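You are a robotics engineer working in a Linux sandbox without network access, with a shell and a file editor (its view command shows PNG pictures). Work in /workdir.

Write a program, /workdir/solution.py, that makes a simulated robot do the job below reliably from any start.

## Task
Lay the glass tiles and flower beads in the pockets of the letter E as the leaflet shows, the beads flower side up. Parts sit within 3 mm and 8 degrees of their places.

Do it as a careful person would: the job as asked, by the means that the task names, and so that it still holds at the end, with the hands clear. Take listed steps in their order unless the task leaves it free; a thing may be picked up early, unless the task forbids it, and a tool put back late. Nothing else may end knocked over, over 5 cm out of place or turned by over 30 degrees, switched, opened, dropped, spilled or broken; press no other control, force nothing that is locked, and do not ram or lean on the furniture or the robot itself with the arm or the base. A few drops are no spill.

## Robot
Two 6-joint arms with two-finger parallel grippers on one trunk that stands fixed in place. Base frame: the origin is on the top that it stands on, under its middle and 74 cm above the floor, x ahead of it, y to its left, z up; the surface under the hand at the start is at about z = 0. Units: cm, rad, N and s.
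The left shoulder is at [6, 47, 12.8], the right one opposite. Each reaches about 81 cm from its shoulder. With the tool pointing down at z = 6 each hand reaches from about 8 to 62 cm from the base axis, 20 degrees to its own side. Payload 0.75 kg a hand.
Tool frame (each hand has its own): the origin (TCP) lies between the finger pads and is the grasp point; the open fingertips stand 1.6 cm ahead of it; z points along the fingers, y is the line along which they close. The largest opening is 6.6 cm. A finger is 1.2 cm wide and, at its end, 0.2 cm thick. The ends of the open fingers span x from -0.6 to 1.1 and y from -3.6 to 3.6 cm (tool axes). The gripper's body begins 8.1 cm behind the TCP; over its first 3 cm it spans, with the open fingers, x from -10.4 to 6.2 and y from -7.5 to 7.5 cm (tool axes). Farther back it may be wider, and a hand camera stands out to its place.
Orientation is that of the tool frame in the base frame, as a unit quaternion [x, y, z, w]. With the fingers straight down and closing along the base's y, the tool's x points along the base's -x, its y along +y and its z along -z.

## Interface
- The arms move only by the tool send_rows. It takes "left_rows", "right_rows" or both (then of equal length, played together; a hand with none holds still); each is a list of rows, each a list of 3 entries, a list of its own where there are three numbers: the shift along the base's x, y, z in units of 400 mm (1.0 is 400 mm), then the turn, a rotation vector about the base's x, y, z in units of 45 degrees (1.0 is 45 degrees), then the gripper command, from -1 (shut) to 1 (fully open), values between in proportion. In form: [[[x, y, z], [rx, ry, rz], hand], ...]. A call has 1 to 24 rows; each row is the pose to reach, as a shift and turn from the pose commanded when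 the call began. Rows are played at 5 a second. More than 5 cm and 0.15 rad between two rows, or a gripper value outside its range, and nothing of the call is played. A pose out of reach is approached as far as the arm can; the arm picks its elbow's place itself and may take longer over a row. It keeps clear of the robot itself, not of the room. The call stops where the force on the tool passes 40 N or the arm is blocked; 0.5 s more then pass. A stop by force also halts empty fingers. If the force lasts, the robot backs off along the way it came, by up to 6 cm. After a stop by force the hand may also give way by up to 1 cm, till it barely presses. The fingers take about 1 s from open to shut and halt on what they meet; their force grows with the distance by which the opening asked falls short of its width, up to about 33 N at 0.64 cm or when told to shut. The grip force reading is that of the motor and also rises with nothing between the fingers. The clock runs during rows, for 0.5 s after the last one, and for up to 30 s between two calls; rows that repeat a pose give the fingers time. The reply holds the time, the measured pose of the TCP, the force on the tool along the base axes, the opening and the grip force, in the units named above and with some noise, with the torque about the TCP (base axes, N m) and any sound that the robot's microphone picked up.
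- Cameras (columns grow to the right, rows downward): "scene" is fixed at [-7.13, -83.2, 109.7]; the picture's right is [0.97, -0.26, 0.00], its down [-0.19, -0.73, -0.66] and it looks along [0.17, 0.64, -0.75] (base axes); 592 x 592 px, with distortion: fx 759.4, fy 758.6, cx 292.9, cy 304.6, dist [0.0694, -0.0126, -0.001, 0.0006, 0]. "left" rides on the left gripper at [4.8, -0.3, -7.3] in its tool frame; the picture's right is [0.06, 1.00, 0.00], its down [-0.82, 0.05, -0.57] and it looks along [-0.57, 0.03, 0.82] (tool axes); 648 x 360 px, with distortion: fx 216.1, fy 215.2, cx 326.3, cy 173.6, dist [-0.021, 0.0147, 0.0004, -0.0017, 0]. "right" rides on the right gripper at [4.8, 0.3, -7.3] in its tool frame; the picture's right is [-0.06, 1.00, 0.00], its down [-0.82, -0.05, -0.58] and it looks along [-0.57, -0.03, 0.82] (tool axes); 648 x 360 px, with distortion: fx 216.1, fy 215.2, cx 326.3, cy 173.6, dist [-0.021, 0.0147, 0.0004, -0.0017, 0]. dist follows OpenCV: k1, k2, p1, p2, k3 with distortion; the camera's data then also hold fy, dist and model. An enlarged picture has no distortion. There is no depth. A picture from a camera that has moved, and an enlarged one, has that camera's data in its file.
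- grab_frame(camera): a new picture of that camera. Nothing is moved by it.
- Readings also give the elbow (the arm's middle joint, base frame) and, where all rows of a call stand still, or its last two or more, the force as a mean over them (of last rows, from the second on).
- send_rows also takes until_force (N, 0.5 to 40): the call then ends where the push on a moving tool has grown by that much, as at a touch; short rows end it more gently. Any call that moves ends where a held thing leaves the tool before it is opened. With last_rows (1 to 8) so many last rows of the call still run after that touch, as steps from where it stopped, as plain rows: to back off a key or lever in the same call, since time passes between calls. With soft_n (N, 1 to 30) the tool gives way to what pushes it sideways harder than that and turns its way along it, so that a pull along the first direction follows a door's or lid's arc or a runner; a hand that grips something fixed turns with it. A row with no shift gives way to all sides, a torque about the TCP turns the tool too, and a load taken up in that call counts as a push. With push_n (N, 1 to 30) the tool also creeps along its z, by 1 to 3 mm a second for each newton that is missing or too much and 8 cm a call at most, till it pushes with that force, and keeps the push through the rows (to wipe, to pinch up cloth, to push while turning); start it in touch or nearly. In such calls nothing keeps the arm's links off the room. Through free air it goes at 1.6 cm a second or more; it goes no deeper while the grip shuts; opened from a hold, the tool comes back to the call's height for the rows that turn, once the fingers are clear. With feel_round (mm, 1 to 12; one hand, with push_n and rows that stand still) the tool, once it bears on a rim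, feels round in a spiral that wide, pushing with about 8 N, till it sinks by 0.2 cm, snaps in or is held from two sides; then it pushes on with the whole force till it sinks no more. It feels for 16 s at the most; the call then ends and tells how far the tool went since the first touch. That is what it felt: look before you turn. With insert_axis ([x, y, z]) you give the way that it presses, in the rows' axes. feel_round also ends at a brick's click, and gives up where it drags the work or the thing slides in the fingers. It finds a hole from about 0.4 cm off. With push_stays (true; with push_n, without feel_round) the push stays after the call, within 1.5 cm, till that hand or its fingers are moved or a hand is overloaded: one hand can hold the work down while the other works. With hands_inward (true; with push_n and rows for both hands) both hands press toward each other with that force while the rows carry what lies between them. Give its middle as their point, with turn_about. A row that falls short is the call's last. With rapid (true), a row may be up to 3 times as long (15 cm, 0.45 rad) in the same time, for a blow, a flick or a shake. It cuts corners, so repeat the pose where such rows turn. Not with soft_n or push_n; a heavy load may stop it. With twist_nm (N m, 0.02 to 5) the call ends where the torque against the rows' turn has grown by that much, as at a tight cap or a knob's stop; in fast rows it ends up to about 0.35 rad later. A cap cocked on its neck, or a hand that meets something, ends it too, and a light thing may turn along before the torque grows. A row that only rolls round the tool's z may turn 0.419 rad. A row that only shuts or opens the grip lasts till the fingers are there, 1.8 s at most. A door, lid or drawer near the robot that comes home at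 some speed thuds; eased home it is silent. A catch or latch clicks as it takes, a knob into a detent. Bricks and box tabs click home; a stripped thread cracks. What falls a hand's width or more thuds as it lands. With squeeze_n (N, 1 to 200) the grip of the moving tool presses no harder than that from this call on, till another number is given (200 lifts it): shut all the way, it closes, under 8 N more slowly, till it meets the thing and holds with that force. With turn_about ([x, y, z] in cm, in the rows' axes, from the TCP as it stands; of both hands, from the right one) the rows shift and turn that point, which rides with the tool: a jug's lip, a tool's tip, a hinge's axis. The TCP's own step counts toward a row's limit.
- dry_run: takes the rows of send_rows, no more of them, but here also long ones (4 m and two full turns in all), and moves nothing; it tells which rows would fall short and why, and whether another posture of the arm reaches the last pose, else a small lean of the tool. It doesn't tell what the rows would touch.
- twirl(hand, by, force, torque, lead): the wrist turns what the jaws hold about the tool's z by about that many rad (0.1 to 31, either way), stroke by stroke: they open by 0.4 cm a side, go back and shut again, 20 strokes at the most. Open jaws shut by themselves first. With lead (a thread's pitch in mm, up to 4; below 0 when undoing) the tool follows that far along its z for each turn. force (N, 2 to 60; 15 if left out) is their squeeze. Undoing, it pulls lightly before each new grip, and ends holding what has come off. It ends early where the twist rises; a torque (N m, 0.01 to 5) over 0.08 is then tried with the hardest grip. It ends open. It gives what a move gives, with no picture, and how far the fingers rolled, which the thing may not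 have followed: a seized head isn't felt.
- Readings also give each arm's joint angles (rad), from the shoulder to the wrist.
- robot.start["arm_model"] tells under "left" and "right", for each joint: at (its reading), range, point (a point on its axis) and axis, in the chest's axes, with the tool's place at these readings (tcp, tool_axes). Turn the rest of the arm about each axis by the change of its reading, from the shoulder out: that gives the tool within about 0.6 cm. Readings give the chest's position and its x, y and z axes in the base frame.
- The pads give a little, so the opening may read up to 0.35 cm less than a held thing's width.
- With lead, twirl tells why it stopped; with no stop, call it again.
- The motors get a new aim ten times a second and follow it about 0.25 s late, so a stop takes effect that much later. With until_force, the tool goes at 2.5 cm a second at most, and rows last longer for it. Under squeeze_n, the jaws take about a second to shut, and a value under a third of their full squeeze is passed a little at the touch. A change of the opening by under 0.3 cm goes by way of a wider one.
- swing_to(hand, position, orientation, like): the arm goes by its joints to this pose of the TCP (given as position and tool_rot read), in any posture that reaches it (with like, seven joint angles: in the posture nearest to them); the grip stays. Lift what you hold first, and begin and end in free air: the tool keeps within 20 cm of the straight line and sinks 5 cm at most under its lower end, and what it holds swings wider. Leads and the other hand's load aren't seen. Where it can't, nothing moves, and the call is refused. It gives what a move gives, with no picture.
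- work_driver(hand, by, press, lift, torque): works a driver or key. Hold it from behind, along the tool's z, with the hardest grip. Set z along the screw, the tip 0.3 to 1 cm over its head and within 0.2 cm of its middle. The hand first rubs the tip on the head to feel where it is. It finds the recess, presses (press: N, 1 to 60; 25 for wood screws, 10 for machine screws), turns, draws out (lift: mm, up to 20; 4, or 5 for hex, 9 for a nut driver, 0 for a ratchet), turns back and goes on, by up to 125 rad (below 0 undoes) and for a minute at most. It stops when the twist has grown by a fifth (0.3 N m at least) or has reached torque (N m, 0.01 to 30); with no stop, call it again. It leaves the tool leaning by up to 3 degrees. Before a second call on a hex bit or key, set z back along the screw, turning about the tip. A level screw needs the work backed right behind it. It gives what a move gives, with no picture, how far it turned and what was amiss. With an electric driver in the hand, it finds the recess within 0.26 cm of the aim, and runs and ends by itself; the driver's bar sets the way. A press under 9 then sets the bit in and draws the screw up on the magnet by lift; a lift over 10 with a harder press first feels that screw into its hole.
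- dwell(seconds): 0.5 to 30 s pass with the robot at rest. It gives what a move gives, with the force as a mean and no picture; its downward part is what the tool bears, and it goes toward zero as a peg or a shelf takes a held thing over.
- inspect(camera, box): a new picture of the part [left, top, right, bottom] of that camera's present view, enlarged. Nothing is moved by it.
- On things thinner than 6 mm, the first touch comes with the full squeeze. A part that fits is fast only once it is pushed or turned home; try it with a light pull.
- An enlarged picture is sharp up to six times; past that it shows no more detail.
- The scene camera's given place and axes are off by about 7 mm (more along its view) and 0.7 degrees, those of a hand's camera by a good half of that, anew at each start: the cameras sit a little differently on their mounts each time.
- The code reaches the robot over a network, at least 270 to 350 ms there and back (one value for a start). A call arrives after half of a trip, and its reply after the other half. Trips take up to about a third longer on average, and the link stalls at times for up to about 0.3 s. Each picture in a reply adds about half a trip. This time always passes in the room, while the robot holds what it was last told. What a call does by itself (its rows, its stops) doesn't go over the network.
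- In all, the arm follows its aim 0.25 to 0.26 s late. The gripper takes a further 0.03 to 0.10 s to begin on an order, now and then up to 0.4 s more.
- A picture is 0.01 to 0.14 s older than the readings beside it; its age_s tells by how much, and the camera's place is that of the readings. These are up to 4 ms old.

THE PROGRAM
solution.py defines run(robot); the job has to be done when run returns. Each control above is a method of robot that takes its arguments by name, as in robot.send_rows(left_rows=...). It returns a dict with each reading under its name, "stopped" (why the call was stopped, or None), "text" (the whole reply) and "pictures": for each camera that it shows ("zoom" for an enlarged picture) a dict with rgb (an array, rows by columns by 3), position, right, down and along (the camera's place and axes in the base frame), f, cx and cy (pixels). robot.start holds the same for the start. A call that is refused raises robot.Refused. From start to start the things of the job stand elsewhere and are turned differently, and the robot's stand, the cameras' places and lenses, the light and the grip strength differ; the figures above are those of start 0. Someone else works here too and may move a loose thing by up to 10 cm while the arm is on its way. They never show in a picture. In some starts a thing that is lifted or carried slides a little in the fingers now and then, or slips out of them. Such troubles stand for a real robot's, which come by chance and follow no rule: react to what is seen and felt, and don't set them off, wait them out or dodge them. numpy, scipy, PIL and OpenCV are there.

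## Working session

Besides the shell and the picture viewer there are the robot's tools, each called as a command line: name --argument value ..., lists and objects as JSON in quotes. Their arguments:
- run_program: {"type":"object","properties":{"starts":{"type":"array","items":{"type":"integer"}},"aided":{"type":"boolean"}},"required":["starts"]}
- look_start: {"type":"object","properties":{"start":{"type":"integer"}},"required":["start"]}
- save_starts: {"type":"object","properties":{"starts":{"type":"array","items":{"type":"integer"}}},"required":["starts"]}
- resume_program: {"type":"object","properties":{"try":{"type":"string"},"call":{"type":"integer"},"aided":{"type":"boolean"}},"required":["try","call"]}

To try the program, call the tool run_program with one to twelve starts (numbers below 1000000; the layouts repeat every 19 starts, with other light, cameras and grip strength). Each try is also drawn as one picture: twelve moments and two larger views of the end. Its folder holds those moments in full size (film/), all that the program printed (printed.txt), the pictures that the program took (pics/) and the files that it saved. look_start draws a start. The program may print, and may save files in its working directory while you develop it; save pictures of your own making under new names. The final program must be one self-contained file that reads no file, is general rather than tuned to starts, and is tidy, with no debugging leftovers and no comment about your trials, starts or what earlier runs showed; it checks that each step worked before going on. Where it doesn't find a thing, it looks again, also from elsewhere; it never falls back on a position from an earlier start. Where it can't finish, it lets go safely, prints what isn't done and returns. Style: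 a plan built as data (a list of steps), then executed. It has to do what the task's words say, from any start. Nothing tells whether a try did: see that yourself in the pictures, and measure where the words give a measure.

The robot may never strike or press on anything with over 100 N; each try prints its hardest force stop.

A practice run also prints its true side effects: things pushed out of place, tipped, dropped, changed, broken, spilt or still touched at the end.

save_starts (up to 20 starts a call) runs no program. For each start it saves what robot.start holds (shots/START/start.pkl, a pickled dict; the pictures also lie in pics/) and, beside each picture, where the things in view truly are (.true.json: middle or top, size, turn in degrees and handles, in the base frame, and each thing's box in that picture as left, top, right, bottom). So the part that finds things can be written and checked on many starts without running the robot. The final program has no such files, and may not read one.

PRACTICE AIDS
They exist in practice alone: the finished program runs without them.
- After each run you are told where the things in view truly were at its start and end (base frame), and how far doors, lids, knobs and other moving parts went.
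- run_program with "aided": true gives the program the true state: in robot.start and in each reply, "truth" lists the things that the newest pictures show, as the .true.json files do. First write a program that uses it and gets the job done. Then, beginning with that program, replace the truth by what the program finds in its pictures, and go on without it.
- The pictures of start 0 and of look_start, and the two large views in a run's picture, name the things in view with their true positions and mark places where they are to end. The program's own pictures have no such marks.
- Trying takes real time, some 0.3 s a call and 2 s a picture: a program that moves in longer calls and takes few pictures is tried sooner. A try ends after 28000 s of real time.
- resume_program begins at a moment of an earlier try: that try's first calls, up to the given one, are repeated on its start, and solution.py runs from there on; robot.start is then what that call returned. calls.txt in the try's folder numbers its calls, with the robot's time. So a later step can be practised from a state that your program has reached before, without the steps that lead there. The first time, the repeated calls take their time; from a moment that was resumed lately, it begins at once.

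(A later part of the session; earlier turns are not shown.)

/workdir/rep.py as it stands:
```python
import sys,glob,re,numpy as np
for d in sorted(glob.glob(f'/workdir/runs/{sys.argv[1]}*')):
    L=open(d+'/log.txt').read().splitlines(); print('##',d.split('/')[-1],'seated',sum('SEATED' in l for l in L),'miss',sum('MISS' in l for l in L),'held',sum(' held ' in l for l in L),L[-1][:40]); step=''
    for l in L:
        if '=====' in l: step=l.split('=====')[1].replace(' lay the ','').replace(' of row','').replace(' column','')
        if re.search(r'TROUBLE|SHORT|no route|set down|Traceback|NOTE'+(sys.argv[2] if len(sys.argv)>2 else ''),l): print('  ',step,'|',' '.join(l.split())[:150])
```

run_program --starts '[1007,1008,1010,1011,1012,1013,1014,2004,3012,4021,5031,6040]'

```text
start 1007: the program ran to its end; ended at 2166 s after 1535 calls; force stops 0; side effects: none; picture: runs/024_start1007/film.png
truly, at the start (base frame, cm): pocketed ee letter middle [34.9, 6.2, 1.3], turned 92.0 degrees; glass tile middle [49.9, 27.9, 0.6], turned -94.0 degrees; glass tile middle [7.4, 11.8, 0.6], turned 34.0 degrees; glass tile middle [5.3, 30.1, 0.6], turned -34.0 degrees; flower bead middle [40.0, 40.0, 0.6], turned 62.0 degrees; glass tile middle [11.7, 19.4, 0.6], turned -35.0 degrees; glass tile middle [18.7, 10.9, 0.6], turned 106.0 degrees; flower bead middle [41.6, 24.4, 0.6], turned 133.0 degrees; glass tile middle [43.0, -7.3, 0.6], turned -26.0 degrees; glass tile middle [6.0, -14.5, 0.6], turned -180.0 degrees; flower bead middle [9.1, -25.4, 0.6], turned -110.0 degrees; glass tile middle [41.3, -25.3, 0.6], turned 72.0 degrees; glass tile middle [32.6, -34.5, 0.6], turned 47.0 degrees; glass tile middle [43.9, -12.6, 0.6], turned -72.0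 degrees; glass tile middle [17.6, 2.8, 0.6], turned 50.0 degrees; glass tile middle [35.8, -23.3, 1.0], turned -179.0 degrees
truly, at the end (base frame, cm): pocketed ee letter middle [35.5, 6.9, 1.3], turned 95.0 degrees; glass tile middle [44.4, 9.1, 2.7], turned -175.0 degrees; glass tile middle [38.8, 2.7, 2.7], turned 5.0 degrees; glass tile middle [35.4, 8.3, 2.7], turned 5.0 degrees; flower bead middle [26.1, 10.5, 2.7], turned 0.0 degrees; glass tile middle [41.9, 3.0, 2.7], turned 5.0 degrees; glass tile middle [44.6, 6.3, 2.7], turned 95.0 degrees; flower bead middle [35.1, 11.3, 2.7], turned 95.0 degrees; glass tile middle [35.6, 5.4, 2.7], turned 5.0 degrees; glass tile middle [44.8, 3.2, 2.7], turned -175.0 degrees; flower bead middle [35.8, 2.4, 2.7], turned -175.0 degrees; glass tile middle [26.6, 4.5, 2.7], turned 95.0 degrees; glass tile middle [30.0, 1.9, 2.7], turned 5.0 degrees; glass tile middle [26.5, 7.6, 2.7], turned 6.0 degrees; glass tile middle [32.9, 2.2, 2.7], turned 5.0 degrees; glass tile middle [26.9, 1.6, 2.7], turned -85.0 degrees

start 1008: the program ran to its end; ended at 696 s after 551 calls; force stops 0; side effects: none; picture: runs/024_start1008/film.png
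truly, at the start (base frame, cm): pocketed ee letter middle [30.4, -3.8, 1.3], turned -86.0 degrees; glass tile middle [30.0, 19.0, 1.0], turned -179.0 degrees; glass tile middle [43.5, 15.8, 0.6], turned -171.0 degrees; glass tile middle [42.7, 21.0, 0.6], turned 161.0 degrees; flower bead middle [5.6, 17.0, 0.6], turned 39.0 degrees; glass tile middle [8.0, 6.5, 0.6], turned 102.0 degrees; flower bead middle [18.5, 29.9, 0.6], turned -85.0 degrees; glass tile middle [43.4, 6.6, 0.6], turned 129.0 degrees; glass tile middle [46.3, -28.0, 0.6], turned 85.0 degrees; flower bead middle [12.2, -21.6, 0.6], turned 153.0 degrees; glass tile middle [13.2, 3.6, 0.6], turned 52.0 degrees; glass tile middle [45.5, -20.5, 0.6], turned 158.0 degrees; glass tile middle [25.7, 8.5, 1.0], turned 2.0 degrees; glass tile middle [14.6, -7.1, 0.6], turned 78.0 degrees; glass tile middle [20.4, -19.4, 1.0], turned -169.0 degrees; flower bead middle [34.0, -27.2, 1.0], turned -152.0 degrees
truly, at the end (base frame, cm): pocketed ee letter middle [30.9, -3.8, 1.3], turned -85.0 degrees; glass tile middle [22.0, -5.9, 2.7], turned -175.0 degrees; glass tile middle [33.5, 1.0, 2.7], turned -175.0 degrees; glass tile middle [39.4, 1.5, 2.7], turned 95.0 degrees; flower bead middle [22.2, -8.9, 2.7], turned 50.0 degrees; glass tile middle [24.5, 0.2, 2.7], turned 95.0 degrees; glass tile middle [39.8, -1.6, 2.7], turned 95.0 degrees; flower bead middle [30.4, 0.8, 2.7], turned -40.0 degrees; glass tile middle [36.4, 1.3, 2.7], turned -85.0 degrees; glass tile middle [39.9, -4.5, 2.7], turned 94.0 degrees; flower bead middle [31.2, -8.2, 2.7], turned -175.0 degrees; glass tile middle [21.7, -3.0, 2.7], turned 95.0 degrees; glass tile middle [30.7, -2.3, 2.7], turned 95.0 degrees; glass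 tile middle [21.5, 0.0, 2.7], turned 5.0 degrees; glass tile middle [27.5, 0.4, 2.7], turned 95.0 degrees; glass tile middle [31.0, -5.3, 2.7], turned -175.0 degrees

start 1010: the program ran to its end; ended at 640 s after 514 calls; force stops 0; side effects: none; picture: runs/024_start1010/film.png
truly, at the start (base frame, cm): pocketed ee letter middle [37.6, 8.7, 1.3], turned 91.0 degrees; glass tile middle [32.4, 46.9, 0.6], turned 52.0 degrees; glass tile middle [50.2, 29.2, 0.6], turned 23.0 degrees; glass tile middle [12.7, 34.9, 0.6], turned -74.0 degrees; flower bead middle [7.4, 25.9, 0.6], turned -66.0 degrees; glass tile middle [52.1, 42.8, 0.6], turned -57.0 degrees; glass tile middle [12.5, 15.7, 0.6], turned 109.0 degrees; flower bead middle [48.3, 38.1, 0.6], turned 93.0 degrees; glass tile middle [49.0, 19.9, 0.6], turned -161.0 degrees; glass tile middle [9.8, -11.2, 0.6], turned 103.0 degrees; flower bead middle [22.3, -24.3, 0.6], turned -74.0 degrees; glass tile middle [13.2, 5.2, 0.6], turned -30.0 degrees; glass tile middle [8.1, -0.5, 0.6], turned -65.0 degrees; glass tile middle [32.9, -10.0, 1.0], turned 115.0 degrees; glass tile middle [21.7, 8.7, 0.6], turned 129.0 degrees; glass tile middle [54.2, -10.3, 0.6], turned 85.0 degrees
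truly, at the end (base frame, cm): pocketed ee letter middle [39.1, 8.6, 1.3], turned 90.0 degrees; glass tile middle [48.1, 10.2, 2.7], turned 90.0 degrees; glass tile middle [48.1, 7.2, 2.7], turned -90.0 degrees; glass tile middle [39.1, 10.1, 2.7], turned 0.0 degrees; flower bead middle [48.0, 13.3, 2.7], turned -90.0 degrees; glass tile middle [45.2, 4.2, 2.7], turned 0.0 degrees; glass tile middle [36.1, 4.2, 2.7], turned 90.0 degrees; flower bead middle [39.1, 13.2, 2.7], turned 89.0 degrees; glass tile middle [39.2, 7.1, 2.7], turned -180.0 degrees; glass tile middle [48.1, 4.2, 2.7], turned 90.0 degrees; flower bead middle [39.1, 4.2, 2.7], turned -135.0 degrees; glass tile middle [30.2, 7.0, 2.7], turned -90.0 degrees; glass tile middle [33.1, 4.2, 2.7], turned -90.0 degrees; glass tile middle [30.1, 4.1, 2.7], turned -180.0 degrees; glass tile middle [42.1, 4.2, 2.7], turned 90.0 degrees; glass tile middle [30.1, 10.1, 2.7], turned 91.0 degrees

start 1011: the program ran to its end; ended at 944 s after 942 calls; force stops 0; side effects: none; picture: runs/024_start1011/film.png
truly, at the start (base frame, cm): pocketed ee letter middle [30.7, -1.6, 1.3], turned -93.0 degrees; glass tile middle [15.7, 8.4, 0.6], turned 178.0 degrees; glass tile middle [23.8, 37.2, 0.6], turned 87.0 degrees; glass tile middle [39.7, 16.0, 0.6], turned 177.0 degrees; flower bead middle [23.8, 15.0, 1.0], turned 142.0 degrees; glass tile middle [33.1, 36.2, 0.6], turned -65.0 degrees; glass tile middle [19.3, 26.9, 1.0], turned 122.0 degrees; flower bead middle [38.3, 23.9, 0.6], turned 169.0 degrees; glass tile middle [32.5, 16.7, 1.0], turned -47.0 degrees; glass tile middle [30.5, -15.7, 1.0], turned -20.0 degrees; flower bead middle [15.3, -36.9, 0.6], turned -178.0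 degrees; glass tile middle [32.7, -37.1, 0.6], turned 66.0 degrees; glass tile middle [11.1, -30.2, 0.6], turned 146.0 degrees; glass tile middle [15.2, 0.4, 0.6], turned -57.0 degrees; glass tile middle [42.1, -30.6, 0.6], turned -96.0 degrees; glass tile middle [4.9, -13.3, 0.6], turned 143.0 degrees
truly, at the end (base frame, cm): pocketed ee letter middle [31.0, -1.4, 1.3], turned -94.0 degrees; glass tile middle [40.2, 2.6, 2.7], turned 176.0 degrees; glass tile middle [22.1, 0.6, 2.7], turned -4.0 degrees; glass tile middle [21.9, -2.2, 2.7], turned 86.0 degrees; flower bead middle [21.7, -5.2, 2.7], turned 131.0 degrees; glass tile middle [37.2, 2.7, 2.7], turned -3.0 degrees; glass tile middle [40.1, -0.4, 2.7], turned 86.0 degrees; flower bead middle [31.2, 3.1, 2.7], turned -138.0 degrees; glass tile middle [31.0, 0.1, 2.7], turned -94.0 degrees; glass tile middle [30.9, -2.8, 2.7], turned -3.0 degrees; flower bead middle [8.0, -37.1, 0.6], turned -176.0 degrees; glass tile middle [28.3, 3.3, 2.7], turned 177.0 degrees; glass tile middle [25.2, 3.5, 2.7], turned 86.0 degrees; glass tile middle [22.3, 3.7, 2.7], turned -94.0 degrees; glass tile middle [34.2, 2.9, 2.7], turned -3.0 degrees; glass tile middle [39.9, -3.4, 2.7], turned 176.0 degrees
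Could not lay the blue bead of row 4, column 4: the part is out of reach.
Could not put right the blue bead of row 4, column 4: the part is out of reach.
Not done: the blue bead of row 4, column 4 does not sit in its pocket.

start 1012: the program ran to its end; ended at 659 s after 535 calls; force stops 0; side effects: none; picture: runs/024_start1012/film.png
truly, at the start (base frame, cm): pocketed ee letter middle [26.8, -0.2, 1.3], turned -88.0 degrees; glass tile middle [36.9, 11.9, 0.6], turned 97.0 degrees; glass tile middle [7.5, 30.1, 0.6], turned 149.0 degrees; glass tile middle [5.5, 7.4, 0.6], turned -5.0 degrees; flower bead middle [21.5, 36.7, 0.6], turned -137.0 degrees; glass tile middle [28.2, 21.3, 1.0], turned -29.0 degrees; glass tile middle [11.6, -1.3, 0.6], turned -151.0 degrees; flower bead middle [23.4, 16.1, 1.0], turned 79.0 degrees; glass tile middle [31.6, 35.4, 0.6], turned 172.0 degrees; glass tile middle [5.3, -28.4, 0.6], turned 33.0 degrees; flower bead middle [38.0, -22.7, 0.6], turned -123.0 degrees; glass tile middle [24.3, -34.7, 0.6], turned 160.0 degrees; glass tile middle [34.9, -13.2, 0.6], turned 44.0 degrees; glass tile middle [6.0, -23.6, 0.6], turned 144.0 degrees; glass tile middle [24.5, -15.8, 1.0], turned 152.0 degrees; glass tile middle [7.2, -33.2, 0.6], turned 69.0 degrees
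truly, at the end (base frame, cm): pocketed ee letter middle [26.9, 0.1, 1.3], turned -88.0 degrees; glass tile middle [35.7, 4.8, 2.7], turned 92.0 degrees; glass tile middle [29.7, 4.7, 2.7], turned -178.0 degrees; glass tile middle [17.8, 4.2, 2.7], turned -88.0 degrees; flower bead middle [18.0, -4.7, 2.7], turned -178.0 degrees; glass tile middle [26.8, 1.5, 2.7], turned -88.0 degrees; glass tile middle [35.8, 1.9, 2.7], turned -178.0 degrees; flower bead middle [26.8, 4.6, 2.7], turned 137.0 degrees; glass tile middle [32.7, 4.8, 2.7], turned -178.0 degrees; glass tile middle [26.9, -1.4, 2.7], turned 1.0 degrees; flower bead middle [27.0, -4.4, 2.7], turned -134.0 degrees; glass tile middle [17.8, 1.2, 2.7], turned -178.0 degrees; glass tile middle [20.8, 4.5, 2.7], turned -88.0 degrees; glass tile middle [35.8, -1.2, 2.7], turned -178.0 degrees; glass tile middle [23.7, 4.5, 2.7], turned -178.0 degrees; glass tile middle [17.9, -1.6, 2.7], turned 1.0 degrees

start 1013: the program ran to its end; ended at 664 s after 511 calls; force stops 0; side effects: none; picture: runs/024_start1013/film.png
truly, at the start (base frame, cm): pocketed ee letter middle [24.6, -10.4, 1.3], turned -90.0 degrees; glass tile middle [9.3, -4.6, 0.6], turned 37.0 degrees; glass tile middle [33.0, 8.4, 1.0], turned 145.0 degrees; glass tile middle [22.0, 26.1, 0.6], turned -146.0 degrees; flower bead middle [36.8, 14.5, 1.0], turned -112.0 degrees; glass tile middle [40.4, 4.1, 0.6], turned 106.0 degrees; glass tile middle [29.0, 25.0, 0.6], turned -87.0 degrees; flower bead middle [14.6, 1.8, 0.6], turned -57.0 degrees; glass tile middle [13.5, 17.2, 0.6], turned 94.0 degrees; glass tile middle [15.2, -36.0, 0.6], turned -39.0 degrees; flower bead middle [40.6, -38.0, 0.6],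 turned 172.0 degrees; glass tile middle [6.6, -10.4, 0.6], turned -43.0 degrees; glass tile middle [48.1, -32.8, 0.6], turned 49.0 degrees; glass tile middle [22.6, -44.9, 0.6], turned 34.0 degrees; glass tile middle [5.2, -17.5, 0.6], turned -120.0 degrees; glass tile middle [27.4, -28.8, 1.0], turned 153.0 degrees
truly, at the end (base frame, cm): pocketed ee letter middle [25.7, -10.0, 1.3], turned -89.0 degrees; glass tile middle [34.6, -5.4, 2.7], turned 91.0 degrees; glass tile middle [22.6, -5.5, 2.7], turned 91.0 degrees; glass tile middle [16.6, -5.6, 2.7], turned -179.0 degrees; flower bead middle [16.7, -14.7, 2.7], turned -133.0 degrees; glass tile middle [25.6, -8.6, 2.7], turned 1.0 degrees; glass tile middle [16.6, -8.6, 2.7], turned -179.0 degrees; flower bead middle [25.5, -5.4, 2.7], turned -136.0 degrees; glass tile middle [19.6, -5.6, 2.7], turned -179.0 degrees; glass tile middle [25.7, -11.4, 2.7], turned 1.0 degrees; flower bead middle [25.8, -14.6, 2.7], turned -89.0 degrees; glass tile middle [34.7, -8.4, 2.7], turned 1.0 degrees; glass tile middle [31.5, -5.4, 2.7], turned 91.0 degrees; glass tile middle [34.8, -11.3, 2.7], turned 91.0 degrees; glass tile middle [28.7, -5.4, 2.7], turned -89.0 degrees; glass tile middle [16.7, -11.6, 2.7], turned -179.0 degrees

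start 1014: the program ran to its end; ended at 771 s after 575 calls; force stops 0; side effects: none; picture: runs/024_start1014/film.png
truly, at the start (base frame, cm): pocketed ee letter middle [36.6, 6.4, 1.3], turned -91.0 degrees; glass tile middle [40.1, 18.0, 1.0], turned 159.0 degrees; glass tile middle [48.5, 20.3, 0.6], turned -47.0 degrees; glass tile middle [49.6, 25.2, 0.6], turned -50.0 degrees; glass tile middle [15.5, 19.4, 0.6], turned 67.0 degrees; glass tile middle [21.2, 9.2, 0.6], turned 25.0 degrees; flower bead middle [36.3, 39.4, 0.6], turned -53.0 degrees; glass tile middle [38.9, 29.3, 1.0], turned -106.0 degrees; glass tile middle [21.8, -19.8, 0.6], turned -25.0 degrees; flower bead middle [19.8, 2.0, 0.6], turned 146.0 degrees; glass tile middle [43.7, -3.4, 0.6], turned -84.0 degrees; glass tile middle [28.4, -29.1, 0.6], turned 97.0 degrees; glass tile middle [10.2, -10.3, 0.6], turned -45.0 degrees; glass tile middle [22.6, -29.2, 0.6], turned -24.0 degrees; glass tile middle [26.7, -8.1, 1.0], turned -111.0 degrees; flower bead middle [29.0, -17.8, 1.0], turned -51.0 degrees
truly, at the end (base frame, cm): pocketed ee letter middle [36.9, 6.4, 1.3], turned -90.0 degrees; glass tile middle [36.8, 5.0, 2.7], turned 90.0 degrees; glass tile middle [39.8, 10.8, 2.7], turned 0.0 degrees; glass tile middle [27.8, 10.9, 2.7], turned 0.0 degrees; flower bead middle [27.9, 1.9, 2.7], turned -90.0 degrees; glass tile middle [30.8, 10.9, 2.7], turned -180.0 degrees; glass tile middle [45.8, 8.0, 2.7], turned 0.0 degrees; flower bead middle [36.7, 11.0, 2.7], turned -45.0 degrees; glass tile middle [42.8, 10.8, 2.7], turned -90.0 degrees; glass tile middle [27.9, 4.8, 2.7], turned -90.0 degrees; flower bead middle [36.8, 2.0, 2.7], turned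 135.0 degrees; glass tile middle [33.9, 10.9, 2.7], turned -90.0 degrees; glass tile middle [36.8, 7.9, 2.7], turned -180.0 degrees; glass tile middle [45.8, 5.0, 2.7], turned -90.0 degrees; glass tile middle [27.8, 7.9, 2.7], turned 0.0 degrees; glass tile middle [45.9, 10.9, 2.7], turned 1.0 degrees

start 2004: the program ran to its end; ended at 688 s after 559 calls; force stops 0; side effects: none; picture: runs/024_start2004/film.png
truly, at the start (base frame, cm): pocketed ee letter middle [26.6, -3.9, 1.3], turned -87.0 degrees; glass tile middle [22.7, 20.4, 1.0], turned -34.0 degrees; glass tile middle [21.1, 10.2, 1.0], turned 119.0 degrees; glass tile middle [28.0, 11.3, 1.0], turned -150.0 degrees; flower bead middle [36.3, 31.1, 0.6], turned -102.0 degrees; glass tile middle [10.1, -6.2, 0.6], turned -33.0 degrees; glass tile middle [36.6, 8.5, 0.6], turned -173.0 degrees; flower bead middle [14.2, 32.5, 0.6], turned -96.0 degrees; glass tile middle [16.2, 22.4, 1.0], turned 137.0 degrees; glass tile middle [34.7, -30.1, 0.6], turned 100.0 degrees; flower bead middle [33.5, -40.3, 0.6], turned 88.0 degrees; glass tile middle [16.5, -28.4, 1.0], turned -168.0 degrees; glass tile middle [1.9, -29.1, 0.6], turned -67.0 degrees; glass tile middle [8.4, -14.9, 0.6], turned 47.0 degrees; glass tile middle [2.3, -13.0, 0.6], turned -105.0 degrees; glass tile middle [27.5, -26.7, 1.0], turned 95.0 degrees
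truly, at the end (base frame, cm): pocketed ee letter middle [26.6, -3.8, 1.3], turned -87.0 degrees; glass tile middle [35.4, 1.1, 2.7], turned -88.0 degrees; glass tile middle [29.3, 0.9, 2.7], turned 92.0 degrees; glass tile middle [17.7, -5.8, 2.7], turned -177.0 degrees; flower bead middle [17.8, -8.7, 2.7], turned -178.0 degrees; glass tile middle [32.4, 1.0, 2.7], turned -87.0 degrees; glass tile middle [23.4, 0.6, 2.7], turned -177.0 degrees; flower bead middle [26.4, 0.7, 2.7], turned -42.0 degrees; glass tile middle [26.5, -2.3, 2.7], turned 93.0 degrees; glass tile middle [26.6, -5.4, 2.7], turned -177.0 degrees; flower bead middle [26.9, -8.2, 2.7], turned -177.0 degrees; glass tile middle [35.5, -2.0, 2.7], turned -177.0 degrees; glass tile middle [20.4, 0.3, 2.7], turned -178.0 degrees; glass tile middle [35.6, -5.0, 2.7], turned 93.0 degrees; glass tile middle [17.6, -2.8, 2.7], turned -177.0 degrees; glass tile middle [17.4, 0.3, 2.7], turned -177.0 degrees

start 3012: the program ran to its end; ended at 5595 s after 4033 calls; force stops 0; side effects: none; picture: runs/024_start3012/film.png
truly, at the start (base frame, cm): pocketed ee letter middle [34.0, 11.2, 1.3], turned 96.0 degrees; glass tile middle [25.5, 24.6, 1.0], turned -178.0 degrees; glass tile middle [47.4, 24.7, 0.6], turned -11.0 degrees; glass tile middle [28.1, 37.4, 1.0], turned -13.0 degrees; flower bead middle [37.0, 24.4, 1.0], turned 137.0 degrees; glass tile middle [40.0, 46.2, 0.6], turned -179.0 degrees; glass tile middle [47.1, 41.4, 0.6], turned -3.0 degrees; flower bead middle [34.2, 35.2, 1.0], turned -150.0 degrees; glass tile middle [31.1, 48.3, 0.6], turned -101.0 degrees; glass tile middle [34.6, -21.4, 0.6], turned -68.0 degrees; flower bead middle [45.8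, -18.8, 0.6], turned 93.0 degrees; glass tile middle [46.6, 0.4, 0.6], turned -44.0 degrees; glass tile middle [32.6, 0.8, 0.6], turned -87.0 degrees; glass tile middle [57.1, -12.9, 0.6], turned -108.0 degrees; glass tile middle [17.3, 13.9, 0.6], turned 143.0 degrees; glass tile middle [40.3, -13.4, 1.0], turned 167.0 degrees
truly, at the end (base frame, cm): pocketed ee letter middle [34.2, 11.9, 1.3], turned 96.0 degrees; glass tile middle [25.0, 12.5, 2.7], turned -174.0 degrees; glass tile middle [47.4, 24.7, 0.6], turned -11.0 degrees; glass tile middle [43.6, 8.5, 2.7], turned -84.0 degrees; flower bead middle [42.6, 17.5, 2.7], turned 51.0 degrees; glass tile middle [28.6, 6.9, 2.7], turned -174.0 degrees; glass tile middle [31.7, 7.1, 2.7], turned -174.0 degrees; flower bead middle [33.6, 16.5, 2.7], turned 141.0 degrees; glass tile middle [34.2, 10.5, 2.7], turned -174.0 degrees; glass tile middle [43.0, 14.3, 2.7], turned -84.0 degrees; flower bead middle [34.6, 7.4, 2.7], turned 51.0 degrees; glass tile middle [46.6, 0.4, 0.6], turned -44.0 degrees; glass tile middle [40.6, 8.1, 2.7], turned -174.0 degrees; glass tile middle [34.0, 13.5, 2.7], turned -84.0 degrees; glass tile middle [25.4, 9.5, 2.7], turned 96.0 degrees; glass tile middle [25.6, 6.5, 2.7], turned 96.0 degrees
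Could not lay the yellow tile of row 5, column 1: no yellow part is to be seen.
Could not lay the yellow tile of row 7, column 2: no yellow part is to be seen.
Could not put right the yellow tile of row 5, column 1: no yellow part is to be seen.
Could not put right the yellow tile of row 7, column 2: no yellow part is to be seen.
Not done: the yellow tile of row 5, column 1 does not sit in its pocket.
Not done: the yellow tile of row 7, column 2 does not sit in its pocket.

start 4021: the program ran to its end; ended at 711 s after 553 calls; force stops 0; side effects: none; picture: runs/024_start4021/film.png
truly, at the start (base frame, cm): pocketed ee letter middle [35.7, 0.7, 1.3], turned -87.0 degrees; glass tile middle [11.0, 5.3, 0.6], turned 80.0 degrees; glass tile middle [16.0, 27.9, 0.6], turned 100.0 degrees; glass tile middle [27.8, 19.0, 1.0], turned 73.0 degrees; flower bead middle [30.8, 14.1, 1.0], turned 144.0 degrees; glass tile middle [44.4, 20.3, 0.6], turned -23.0 degrees; glass tile middle [13.7, 15.8, 0.6], turned 84.0 degrees; flower bead middle [35.9, 34.6, 0.6], turned 7.0 degrees; glass tile middle [46.1, 34.0, 0.6], turned -145.0 degrees; glass tile middle [40.9, -18.8, 1.0], turned 174.0 degrees; flower bead middle [21.1, -7.2, 0.6], turned 165.0 degrees; glass tile middle [25.0, -32.9, 0.6], turned 52.0 degrees; glass tile middle [10.8, -14.6, 0.6], turned 65.0 degrees; glass tile middle [28.3, -16.2, 1.0], turned 133.0 degrees; glass tile middle [50.9, -17.6, 0.6], turned -1.0 degrees; glass tile middle [19.8, -19.8, 0.6], turned 77.0 degrees
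truly, at the end (base frame, cm): pocketed ee letter middle [36.0, 0.8, 1.3], turned -87.0 degrees; glass tile middle [44.8, 5.8, 2.7], turned 93.0 degrees; glass tile middle [38.9, 5.5, 2.7], turned 93.0 degrees; glass tile middle [26.7, 4.9, 2.7], turned 3.0 degrees; flower bead middle [27.2, -4.1, 2.7], turned 93.0 degrees; glass tile middle [41.9, 5.6, 2.7], turned 3.0 degrees; glass tile middle [44.9, 2.8, 2.7], turned 92.0 degrees; flower bead middle [35.7, 5.4, 2.7], turned 48.0 degrees; glass tile middle [29.8, 5.0, 2.7], turned 3.0 degrees; glass tile middle [45.0, -0.3, 2.7], turned -87.0 degrees; flower bead middle [36.3, -3.7, 2.7], turned -177.0 degrees; glass tile middle [27.0, 1.9, 2.7], turned 92.0 degrees; glass tile middle [36.0, 2.4, 2.7], turned 93.0 degrees; glass tile middle [36.0, -0.7, 2.7], turned -177.0 degrees; glass tile middle [32.8, 5.2, 2.7], turned 93.0 degrees; glass tile middle [27.1, -1.1, 2.7], turned 93.0 degrees

start 5031: the program ran to its end; ended at 650 s after 539 calls; force stops 0; side effects: none; picture: runs/024_start5031/film.png
truly, at the start (base frame, cm): pocketed ee letter middle [35.0, 0.0, 1.3], turned -90.0 degrees; glass tile middle [50.7, 21.1, 0.6], turned -110.0 degrees; glass tile middle [17.0, 14.7, 0.6], turned -77.0 degrees; glass tile middle [37.0, 33.7, 0.6], turned 98.0 degrees; flower bead middle [40.3, 16.1, 1.0], turned -45.0 degrees; glass tile middle [45.8, 10.3, 0.6], turned -142.0 degrees; glass tile middle [45.7, -11.7, 0.6], turned 69.0 degrees; flower bead middle [29.0, 19.7, 1.0], turned 144.0 degrees; glass tile middle [34.3, 16.2, 1.0], turned -71.0 degrees; glass tile middle [20.2, 3.9, 0.6], turned -171.0 degrees; flower bead middle [25.5, -9.4, 0.6], turned -81.0 degrees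; glass tile middle [16.1, -3.6, 0.6], turned -97.0 degrees; glass tile middle [39.2, -39.3, 0.6], turned -98.0 degrees; glass tile middle [17.0, -19.9, 0.6], turned -23.0 degrees; glass tile middle [38.7, 9.1, 0.6], turned 83.0 degrees; glass tile middle [19.0, -27.4, 0.6], turned -23.0 degrees
truly, at the end (base frame, cm): pocketed ee letter middle [35.3, 0.0, 1.3], turned -89.0 degrees; glass tile middle [44.2, 4.7, 2.7], turned -179.0 degrees; glass tile middle [38.2, 4.6, 2.7], turned -89.0 degrees; glass tile middle [26.2, 4.3, 2.7], turned 1.0 degrees; flower bead middle [26.4, -4.7, 2.7], turned -89.0 degrees; glass tile middle [41.1, 4.6, 2.7], turned 1.0 degrees; glass tile middle [32.2, 4.4, 2.7], turned -179.0 degrees; flower bead middle [35.1, 4.5, 2.7], turned -179.0 degrees; glass tile middle [35.2, 1.4, 2.7], turned -88.0 degrees; glass tile middle [26.3, -1.7, 2.7], turned -179.0 degrees; flower bead middle [35.3, -4.6, 2.7], turned -89.0 degrees; glass tile middle [44.2, 1.7, 2.7], turned -89.0 degrees; glass tile middle [29.1, 4.3, 2.7], turned -89.0 degrees; glass tile middle [35.3, -1.5, 2.7], turned 2.0 degrees; glass tile middle [26.3, 1.3, 2.7], turned 91.0 degrees; glass tile middle [44.3, -1.4, 2.7], turned 2.0 degrees

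start 6040: the program ran to its end; ended at 1422 s after 1179 calls; force stops 0; side effects: none; picture: runs/024_start6040/film.png
truly, at the start (base frame, cm): pocketed ee letter middle [30.8, -1.6, 1.3], turned 90.0 degrees; glass tile middle [11.5, -1.2, 0.6], turned -36.0 degrees; glass tile middle [10.3, 5.3, 0.6], turned 129.0 degrees; glass tile middle [9.9, 17.6, 0.6], turned 38.0 degrees; flower bead middle [24.3, 31.7, 0.6], turned -79.0 degrees; glass tile middle [12.8, 35.8, 0.6], turned 148.0 degrees; glass tile middle [9.0, 27.1, 0.6], turned 144.0 degrees; flower bead middle [39.9, 19.6, 0.6], turned -88.0 degrees; glass tile middle [24.5, 36.2, 0.6], turned -118.0 degrees; glass tile middle [13.9, -7.7, 0.6], turned -29.0 degrees; flower bead middle [37.2, -23.0, 0.6], turned 15.0 degrees; glass tile middle [26.7, 15.5, 1.0], turned -168.0 degrees; glass tile middle [36.5, -34.0, 0.6], turned 39.0 degrees; glass tile middle [21.4, -19.4, 1.0], turned 28.0 degrees; glass tile middle [38.4, 12.0, 0.6], turned 72.0 degrees; flower bead middle [6.3, -7.4, 0.6], turned 147.0 degrees
truly, at the end (base frame, cm): pocketed ee letter middle [31.6, -1.7, 1.3], turned 89.0 degrees; glass tile middle [31.6, -0.3, 2.7], turned -91.0 degrees; glass tile middle [40.5, -3.3, 2.7], turned 90.0 degrees; glass tile middle [22.6, -0.2, 2.7], turned -1.0 degrees; flower bead middle [40.5, 2.8, 2.7], turned -90.0 degrees; glass tile middle [37.5, -6.2, 2.7], turned -2.0 degrees; glass tile middle [22.5, -3.0, 2.7], turned 180.0 degrees; flower bead middle [31.6, 2.9, 2.7], turned -136.0 degrees; glass tile middle [31.6, -3.3, 2.7], turned 179.0 degrees; glass tile middle [40.5, -6.3, 2.7], turned 0.0 degrees; flower bead middle [31.4, -6.2, 2.7],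 turned -91.0 degrees; glass tile middle [28.5, -6.2, 2.7], turned 179.0 degrees; glass tile middle [25.5, -6.2, 2.7], turned -1.0 degrees; glass tile middle [22.5, -6.1, 2.7], turned 90.0 degrees; glass tile middle [34.4, -6.2, 2.7], turned -1.0 degrees; glass tile middle [40.5, -0.4, 2.7], turned 90.0 degrees
Could not lay the white tile of row 6, column 1: the part is out of reach.
```

```bash
cd /workdir && python3 rep.py 024 | grep -v "no route\|NOTE search\|unconfirmed" | cut -c1-170 | awk '/^##/{n=0} {n++; if(n<28) print}'
```

```text
## 024_start1007 seated 36 miss 94 held 20 2166.3 p493 cpu 197.48
   green tile 7, 3 | 458.5 p110 TROUBLE no green part is to be seen
   green tile 7, 3 | 477.9 p113 NOTE examine green [40.8 6. 2.5] 0 [0. 0. 0.6] [ 0. -0.] False
   green tile 7, 3 | 493.4 p115 NOTE examine green [40.8 9. 2.5] 0 [0. 0. 0.6] [ 0. -0.] False
   green tile 7, 3 | 508.9 p117 NOTE examine green [40.6 11.8 2.5] 0 [0. 0. 0.6] [ 0. -0.] False
   green tile 7, 3 | 527.7 p120 NOTE examine green [40.8 9. 2.5] 0 [0. 0. 0.6] [ 0. -0.] False
   green tile 7, 3 | 542.1 p122 NOTE examine green [41.2 6.8 2.5] 0 [0. 0. 0.6] [ 0. -0.] False
   green tile 7, 3 | 557.8 p124 NOTE examine green [40.6 12.4 2.5] 0 [0. 0. 0.6] [ 0. -0.] False
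   green tile 7, 3 | 830.2 p185 TROUBLE no green part is to be seen
   green tile 7, 3 | 845.4 p188 NOTE examine green [40.8 6. 2.5] 0 [0. 0. 0.6] [ 0. -0.] False
   green tile 7, 3 | 861.0 p190 NOTE examine green [40.8 9.2 2.5] 0 [0. 0. 0.6] [ 0. -0.] False
   green tile 7, 3 | 876.3 p192 NOTE examine green [40.6 12.8 2.5] 0 [0. 0. 0.6] [ 0. -0.] False
   green tile 7, 3 | 895.2 p195 NOTE examine green [41.2 7.2 2.5] 0 [0. 0. 0.6] [ 0. -0.] False
   green tile 7, 3 | 910.7 p197 NOTE examine green [40.6 12.4 2.5] 0 [0. 0. 0.6] [ 0. -0.] False
   green tile 7, 3 | 925.0 p199 NOTE examine green [41. 9.4 2.5] 0 [0. 0. 0.6] [ 0. -0.] False
   green tile 7, 3 | 1190.1 p259 TROUBLE no green part is to be seen
   green tile 7, 3 | 1206.0 p262 NOTE examine green [40.8 6. 2.5] 0 [0. 0. 0.6] [ 0. -0.] False
   green tile 7, 3 | 1221.8 p264 NOTE examine green [40.8 8.8 2.5] 0 [0. 0. 0.6] [ 0. -0.] False
   green tile 7, 3 | 1237.5 p266 NOTE examine green [40.6 11.8 2.5] 0 [0. 0. 0.6] [ 0. -0.] False
   green tile 7, 3 | 1256.7 p269 NOTE examine green [41.2 7.4 2.5] 0 [0. 0. 0.6] [ 0. -0.] False
   green tile 7, 3 | 1272.3 p271 NOTE examine green [41. 9.6 2.5] 0 [0. 0. 0.6] [ 0. -0.] False
   green tile 7, 3 | 1287.8 p273 NOTE examine green [40.6 12.4 2.5] 0 [0. 0. 0.6] [ 0. -0.] False
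   green tile 7, 3 | 1545.3 p331 TROUBLE no green part is to be seen
   green tile 7, 3 | 1559.9 p334 NOTE examine green [40.8 6. 2.5] 0 [0. 0. 0.6] [ 0. -0.] False
   green tile 7, 3 | 1575.4 p336 NOTE examine green [40.8 8.8 2.5] 0 [0. 0. 0.6] [ 0. -0.] False
   green tile 7, 3 | 1591.1 p338 NOTE examine green [40.6 12. 2.5] 0 [0. 0. 0.6] [ 0. -0.] False
   green tile 7, 3 | 1609.8 p341 NOTE examine green [41.2 7.8 2.5] 0.16 [41.41 5.98 1.02] [ 31.33 -12.9 ] True
## 024_start1008 seated 34 miss 87 held 17  696.2 p191 cpu 45.43
## 024_start1010 seated 35 miss 83 held 18  639.9 p184 cpu 42.48
## 024_start1011 seated 36 miss 73 held 18  944.3 p230 cpu 73.58
   blue bead 4, 4 | 454.4 p122 TROUBLE the part is not where it was
   blue bead 4, 4 | 461.9 p124 TROUBLE the part is out of reach
   blue bead 4, 4 | 473.7 p125 TROUBLE the part is out of reach
   blue bead 4, 4 | 485.3 p126 TROUBLE the part is out of reach
   blue bead 4, 4 | 496.7 p127 TROUBLE the part is out of reach
   blue bead 4, 4 | 572.8 p143 TROUBLE the part is out of reach
    put right the blue bead 4, 4 | 799.2 p209 TROUBLE the part is out of reach
    put right the blue bead 4, 4 | 810.7 p210 TROUBLE the part is out of reach
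    put right the blue bead 4, 4 | 822.4 p211 TROUBLE the part is out of reach
    put right the blue bead 4, 4 | 897.5 p227 TROUBLE the part is out of reach
    put right the blue bead 4, 4 | 908.9 p228 TROUBLE the part is out of reach
    put right the blue bead 4, 4 | 920.4 p229 TROUBLE the part is out of reach
## 024_start1012 seated 34 miss 87 held 17  658.8 p188 cpu 45.46
   yellow tile 1, 2 | 259.1 p66 NOTE second descent
## 024_start1013 seated 38 miss 72 held 17  664.3 p178 cpu 45.50
## 024_start1014 seated 32 miss 82 held 18  770.7 p199 cpu 47.74
   green tile 1, 1 | 84.4 p14 NOTE second descent
## 024_start2004 seated 33 miss 81 held 16  687.4 p189 cpu 46.35
   red bead 1, 4 | 453.4 p129 NOTE second descent
   white tile 6, 1 | 593.8 p169 TROUBLE the part is not where it was
## 024_start3012 seated 30 miss 70 held 18 5594.9 p1241 cpu 400.33
   green tile 7, 3 | 307.6 p70 set down [13. 6. 0.] [53.43 1.44 0.64 0.24 0. ] 0.00
   yellow tile 5, 1 | 602.1 p141 TROUBLE no yellow part is to be seen
   yellow tile 5, 1 | 829.8 p190 TROUBLE no yellow part is to be seen
   yellow tile 5, 1 | 1046.7 p238 TROUBLE no yellow part is to be seen
   yellow tile 5, 1 | 1264.3 p288 TROUBLE no yellow part is to be seen
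   yellow tile 5, 1 | 1516.5 p341 TROUBLE no yellow part is to be seen
   yellow tile 5, 1 | 1740.8 p393 TROUBLE no yellow part is to be seen
   yellow tile 7, 2 | 1976.7 p446 TROUBLE no yellow part is to be seen
   yellow tile 7, 2 | 2227.8 p499 TROUBLE no yellow part is to be seen
   yellow tile 7, 2 | 2454.8 p551 TROUBLE no yellow part is to be seen
   yellow tile 7, 2 | 2687.5 p603 TROUBLE no yellow part is to be seen
   yellow tile 7, 2 | 2926.9 p655 TROUBLE no yellow part is to be seen
   yellow tile 7, 2 | 3144.7 p705 TROUBLE no yellow part is to be seen
   white tile 6, 1 | 3398.5 p775 NOTE poor hold
   white tile 6, 1 | 3398.5 p775 set down [13. 0. 0.] [47.66 -1.42 0.33 -0.02 0.2 ] 0.00
    put right the yellow tile 5, 1 | 3629.5 p825 TROUBLE no yellow part is to be seen
    put right the yellow tile 5, 1 | 3794.2 p862 TROUBLE no yellow part is to be seen
    put right the yellow tile 5, 1 | 3965.3 p899 TROUBLE no yellow part is to be seen
    put right the yellow tile 5, 1 | 4145.7 p936 TROUBLE no yellow part is to be seen
    put right the yellow tile 5, 1 | 4321.1 p974 TROUBLE no yellow part is to be seen
    put right the yellow tile 5, 1 | 4493.5 p1011 TROUBLE no yellow part is to be seen
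    put right the yellow tile 7, 2 | 4672.1 p1048 TROUBLE no yellow part is to be seen
    put right the yellow tile 7, 2 | 4850.0 p1086 TROUBLE no yellow part is to be seen
    put right the yellow tile 7, 2 | 5048.9 p1125 TROUBLE no yellow part is to be seen
    put right the yellow tile 7, 2 | 5230.9 p1164 TROUBLE no yellow part is to be seen
    put right the yellow tile 7, 2 | 5407.6 p1202 TROUBLE no yellow part is to be seen
## 024_start4021 seated 33 miss 93 held 18  711.3 p194 cpu 44.07
## 024_start5031 seated 33 miss 90 held 18  649.7 p195 cpu 44.27
## 024_start6040 seated 34 miss 80 held 18 1421.9 p329 cpu 123.86
   green tile 7, 3 | 354.3 p87 TROUBLE no green part is to be seen
   green tile 7, 3 | 371.6 p90 NOTE examine green [36.6 -2.8 2.5] 0 [0. 0. 0.6] [ 0. -0.] False
   green tile 7, 3 | 388.1 p92 NOTE examine green [36.8 3.2 2.5] 0 [0. 0. 0.6] [ 0. -0.] False
   green tile 7, 3 | 409.2 p94 NOTE examine green [36.6 0.4 2.5] 0 [0. 0. 0.6] [ 0. -0.] False
   green tile 7, 3 | 430.4 p97 NOTE examine green [24.2 2.4 2.5] 0 [0. 0. 0.6] [ 0. -0.] False
   green tile 7, 3 | 449.0 p99 NOTE examine green [24.2 0.2 2.5] 0.27 [23.22 -0.01 2.45] [ 57.49 -167.78] True
   green tile 7, 3 | 462.2 p101 NOTE examine green [24.2 -2.6 2.5] 0 [0. 0. 0.6] [ 0. -0.] False
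   white tile 6, 1 | 886.7 p226 TROUBLE the part is out of reach
   white tile 6, 1 | 895.5 p227 TROUBLE the part is out of reach
   white tile 6, 1 | 904.5 p228 TROUBLE the part is out of reach
   white tile 6, 1 | 913.3 p229 TROUBLE the part is out of reach
   white tile 6, 1 | 1064.0 p264 TROUBLE no white part is to be seen
   white tile 6, 1 | 1087.1 p267 NOTE examine white [19.4 10.4 2.5] 0 [0. 0. 0.6] [ 0. -0.] False
   white tile 6, 1 | 1103.2 p270 NOTE examine white [31.6 -0.2 2.5] 0 [0. 0. 0.6] [ 0. -0.] False
   white tile 6, 1 | 1121.2 p272 NOTE examine white [ 24.2 -11. 2.5] 0 [0. 0. 0.6] [ 0. -0.] False
   white tile 6, 1 | 1134.3 p274 NOTE examine white [ 29. -11. 2.5] 0 [0. 0. 0.6] [ 0. -0.] False
   white tile 6, 1 | 1149.4 p277 TROUBLE the part is out of reach
    put right the white tile 6, 1 | 1192.7 p283 TROUBLE the part is out of reach
    put right the white tile 6, 1 | 1201.7 p284 TROUBLE the part is out of reach
    put right the white tile 6, 1 | 1210.7 p285 TROUBLE the part is out of reach
    put right the white tile 6, 1 | 1311.7 p308 TROUBLE no white part is to be seen
    put right the white tile 6, 1 | 1338.3 p312 NOTE examine white [31.4 -0.2 2.5] 0 [0. 0. 0.6] [ 0. -0.] False
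    put right the white tile 6, 1 | 1356.0 p314 NOTE examine white [ 23.8 -11. 2.5] 0 [0. 0. 0.6] [ 0. -0.] False
    put right the white tile 6, 1 | 1368.9 p316 NOTE examine white [ 28.8 -11. 2.5] 0 [0. 0. 0.6] [ 0. -0.] False
```

```bash
cd /workdir && for s in 3012 1007 6040 1011; do echo "== $s"; grep -n "leaflet\|find letter\|scene letter\|stock\|letter at" runs/024_start$s/log.txt | head -12; grep "new part\|gone" runs/024_start$s/log.txt | head -34 | cut -c1-60 | tr '\n' ';' | sed 's/  */ /g'; echo; done
```

```text
== 3012
1:   0.0 p-1 ===== find the letter and the leaflet
2:   7.5 p1 find letter 538 0.89 [307.09  91.16  25.     0.     0.    96.18]
3:   7.5 p1 leaflet 103 0.50 [459.78 124.1    0.     0.     0.     4.08]
37:  58.6 p9   letter at [339.54 114.76  25.     0.     0.    96.21]
40:  64.4 p10 scene letter 536 0.89 [-19.96  34.81   0.     0.     0.    -0.03]
56:  64.4 p10 stock [0. 0.] 15
 64.4 p10 new part yellow [14.66 12.11]; 64.4 p10 new part red [15.17 -6.07]; 64.4 p10 new part green [22.41 22.29]; 64.4 p10 new part green [25.34 35.41]; 64.4 p10 new part white [27.69 45.14]; 64.4 p10 new part white [29.69 -0.57]; 64.4 p10 new part purple [29.95 27.97]; 64.4 p10 new part purple [ 30.52 -16.09]; 64.4 p10 new part blue [30.95 32.84]; 64.4 p10 new part white [36.15 42.9 ]; 64.4 p10 new part blue [ 42.43 -19.8 ]; 64.4 p10 new part yellow [42.19 -1.99]; 64.4 p10 new part yellow [42.96 38.14]; 64.4 p10 new part green [ 52.97 -14.2 ]; 64.4 p10 new part green [ 36.96 -13.9 ]; 69.9 p11 new part purple [ 33.52 -14.91]; 69.9 p11 new part green [ 40.7 -12.91]; 69.9 p11 new part blue [ 45.69 -18.61]; 69.9 p11 gone blue [ 42.43 -19.8 ]; 69.9 p11 gone green [ 36.96 -13.9 ]; 110.1 p23 new part green [ 57.2 -12.26]; 110.1 p23 gone green [ 52.97 -14.2 ]; 118.2 p24 new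 part yellow [16.78 14.62]; 118.2 p24 new part green [25.54 24.74]; 118.2 p24 new part purple [32.77 30.09]; 118.2 p24 gone purple [29.95 27.97]; 118.2 p24 gone green [22.41 22.29]; 206.3 p45 new part green [27.82 37.79]; 206.3 p45 new part blue [33.98 35.55]; 206.3 p45 new part red [36.42 24.87]; 206.3 p45 gone blue [30.95 32.84]; 206.3 p45 gone green [25.34 35.41]; 209.3 p46 new part white [30.67 48.69]; 240.6 p56 new part white [39.04 47.03];
== 1007
1:   0.0 p-1 ===== find the letter and the leaflet
2:   6.6 p1 find letter 561 0.93 [357.69  95.58  25.     0.     0.    92.47]
3:   6.6 p1 leaflet 135 0.77 [511.11  74.61   0.     0.     0.     1.54]
37:  58.7 p9   letter at [345.91  62.43  25.     0.     0.    92.32]
40:  64.7 p10 scene letter 563 0.94 [ 32.64 -13.09   0.     0.     0.     0.17]
64:  64.7 p10 stock [0. 0.] 23
 64.7 p10 new part green [ 6.18 34.07]; 64.7 p10 new part yellow [ 8.03 15.16]; 64.7 p10 new part white [12.44 23.07]; 64.7 p10 new part yellow [18.33 5.98]; 64.7 p10 new part yellow [19.47 14.43]; 64.7 p10 new part red [24.65 21.72]; 64.7 p10 new part white [27.69 17.22]; 64.7 p10 new part purple [ 28.61 -18.37]; 64.7 p10 new part white [29.09 -4.91]; 64.7 p10 new part purple [29.19 29.37]; 64.7 p10 new part white [ 33.25 -31.89]; 64.7 p10 new part white [35.85 -4.31]; 64.7 p10 new part green [ 36.85 -20.35]; 64.7 p10 new part white [37.71 17.59]; 64.7 p10 new part red [41.48 44.53]; 64.7 p10 new part yellow [ 42.1 -22.48]; 64.7 p10 new part blue [42.97 28.44]; 64.7 p10 new part green [50.84 32.92]; 64.7 p10 new part green [ 6.58 -11.73]; 64.7 p10 new part blue [ 9.62 -22.82]; 64.7 p10 new part white [19.12 -7.76]; 64.7 p10 new part green [44.78 -9.66]; 64.7 p10 new part white [44.42 -4.31]; 70.1 p11 new part green [ 35.77 -23.18]; 70.1 p11 new part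 yellow [ 41.05 -25.14]; 70.1 p11 new part white [42.97 -7.15]; 70.1 p11 new part green [ 43.76 -12.39]; 70.1 p11 gone green [ 36.85 -20.35]; 74.0 p12 gone green [44.78 -9.66]; 158.0 p37 new part green [ 5.47 30.69]; 158.0 p37 gone green [ 6.18 34.07]; 194.6 p47 gone green [50.84 32.92]; 200.7 p48 new part green [ 5.66 -14.27]; 200.7 p48 new part blue [ 8.55 -25.45];
== 6040
1:   0.0 p-1 ===== find the letter and the leaflet
2:   6.3 p1 find letter 518 0.86 [286.48  -0.99  25.     0.     0.    90.2 ]
3:   6.3 p1 leaflet 139 0.67 [424.03 -75.72   0.     0.     0.     1.37]
37:  56.2 p9   letter at [304.68 -14.02  25.     0.     0.    90.5 ]
40:  61.3 p10 scene letter 517 0.86 [13.18 18.08  0.    0.    0.   -0.29]
59:  61.3 p10 stock [ 1.82 -1.3 ] 18
 61.3 p10 new part red [ 7.12 -6.85]; 61.3 p10 new part yellow [ 9.75 26.45]; 61.3 p10 new part yellow [10.86 5.37]; 61.3 p10 new part green [10.56 17.27]; 61.3 p10 new part green [11.92 -0.86]; 61.3 p10 new part green [14.28 -7.11]; 61.3 p10 new part white [13.65 34.86]; 61.3 p10 new part green [ 21.52 -18.52]; 61.3 p10 new part purple [ 23.05 -24.32]; 61.3 p10 new part purple [23.51 19.4 ]; 61.3 p10 new part red [24.63 30.87]; 61.3 p10 new part white [25.11 35.3 ]; 61.3 p10 new part yellow [27.04 15.19]; 61.3 p10 new part white [ 35.75 -32.27]; 61.3 p10 new part blue [ 36.57 -21.78]; 61.3 p10 new part yellow [38.06 11.85]; 61.3 p10 new part blue [39.62 19.1 ]; 61.3 p10 new part white [43.01 24.25]; 215.3 p52 gone white [43.01 24.25]; 231.3 p56 new part white [43.91 27.3 ]; 235.2 p57 gone white [43.91 27.3 ]; 251.1 p60 gone yellow [26.34 15.2 ]; 266.1 p64 new part white [ 2.95 -24.67]; 322.0 p77 new part yellow [26.52 15.66]; 496.3 p106 new part white [ 13.13 -18.78]; 499.6 p107 new part white [32.25 23.25]; 507.7 p109 gone white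 [ 13.13 -18.78]; 790.3 p195 gone white [32.25 23.25]; 913.3 p229 gone white [12.35 35.91]; 945.4 p236 new part white [41.01 26.35]; 949.4 p237 gone white [41.01 26.35];1140.4 p276 new part white [13.66 34.85];1210.7 p285 gone white [12.35 35.91];1375.1 p318 new part white [13.65 34.86];
== 1011
1:   0.0 p-1 ===== find the letter and the leaflet
2:   6.5 p1 find letter 521 0.87 [300.54 -36.78  25.    -0.    -0.   -93.85]
3:   6.5 p1 leaflet 197 0.96 [459.42  26.57   0.     0.     0.    -5.27]
37:  58.2 p9   letter at [306.45 -17.96  25.    -0.    -0.   -92.96]
40:  63.4 p10 scene letter 521 0.87 [19.1  -4.93  0.    0.    0.   -0.9 ]
57:  63.4 p10 stock [0.59 1.88] 16
 63.4 p10 new part green [ 4.88 -12.92]; 63.4 p10 new part white [ 10.79 -29.73]; 63.4 p10 new part green [15.56 0.95]; 63.4 p10 new part green [16.06 8.62]; 63.4 p10 new part yellow [21.31 27.47]; 63.4 p10 new part red [ 23.31 -14.29]; 63.4 p10 new part red [24.19 15. ]; 63.4 p10 new part purple [26.06 20.2 ]; 63.4 p10 new part purple [ 27.86 -25.17]; 63.4 p10 new part green [ 30.54 -15.53]; 63.4 p10 new part yellow [ 31.72 -36.98]; 63.4 p10 new part white [33.72 17.3 ]; 63.4 p10 new part white [34.14 36.36]; 63.4 p10 new part blue [38.83 23.8 ]; 63.4 p10 new part green [40.12 15.87]; 63.4 p10 new part yellow [ 41.19 -30.69]; 104.2 p21 new part white [4.47 7.2 ]; 360.2 p93 new part yellow [24.22 37.14]; 433.7 p116 new part white [ 18.43 -17.34]; 447.9 p120 new part blue [ 15.19 -36.58]; 454.4 p122 gone blue [ 14.7 -36.87]; 458.5 p123 new part blue [ 7.62 -36.78]; 496.7 p127 gone blue [ 7.49 -37.03]; 566.7 p141 gone white [4.47 7.2 ]; 566.7 p141 gone white [ 18.4 -16.39]; 569.7 p142 new part blue [ 7.53 -36.75]; 822.4 p211 gone blue [ 7.5 -37.03]; 894.3 p226 new part blue [ 7.54 -36.76];
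```

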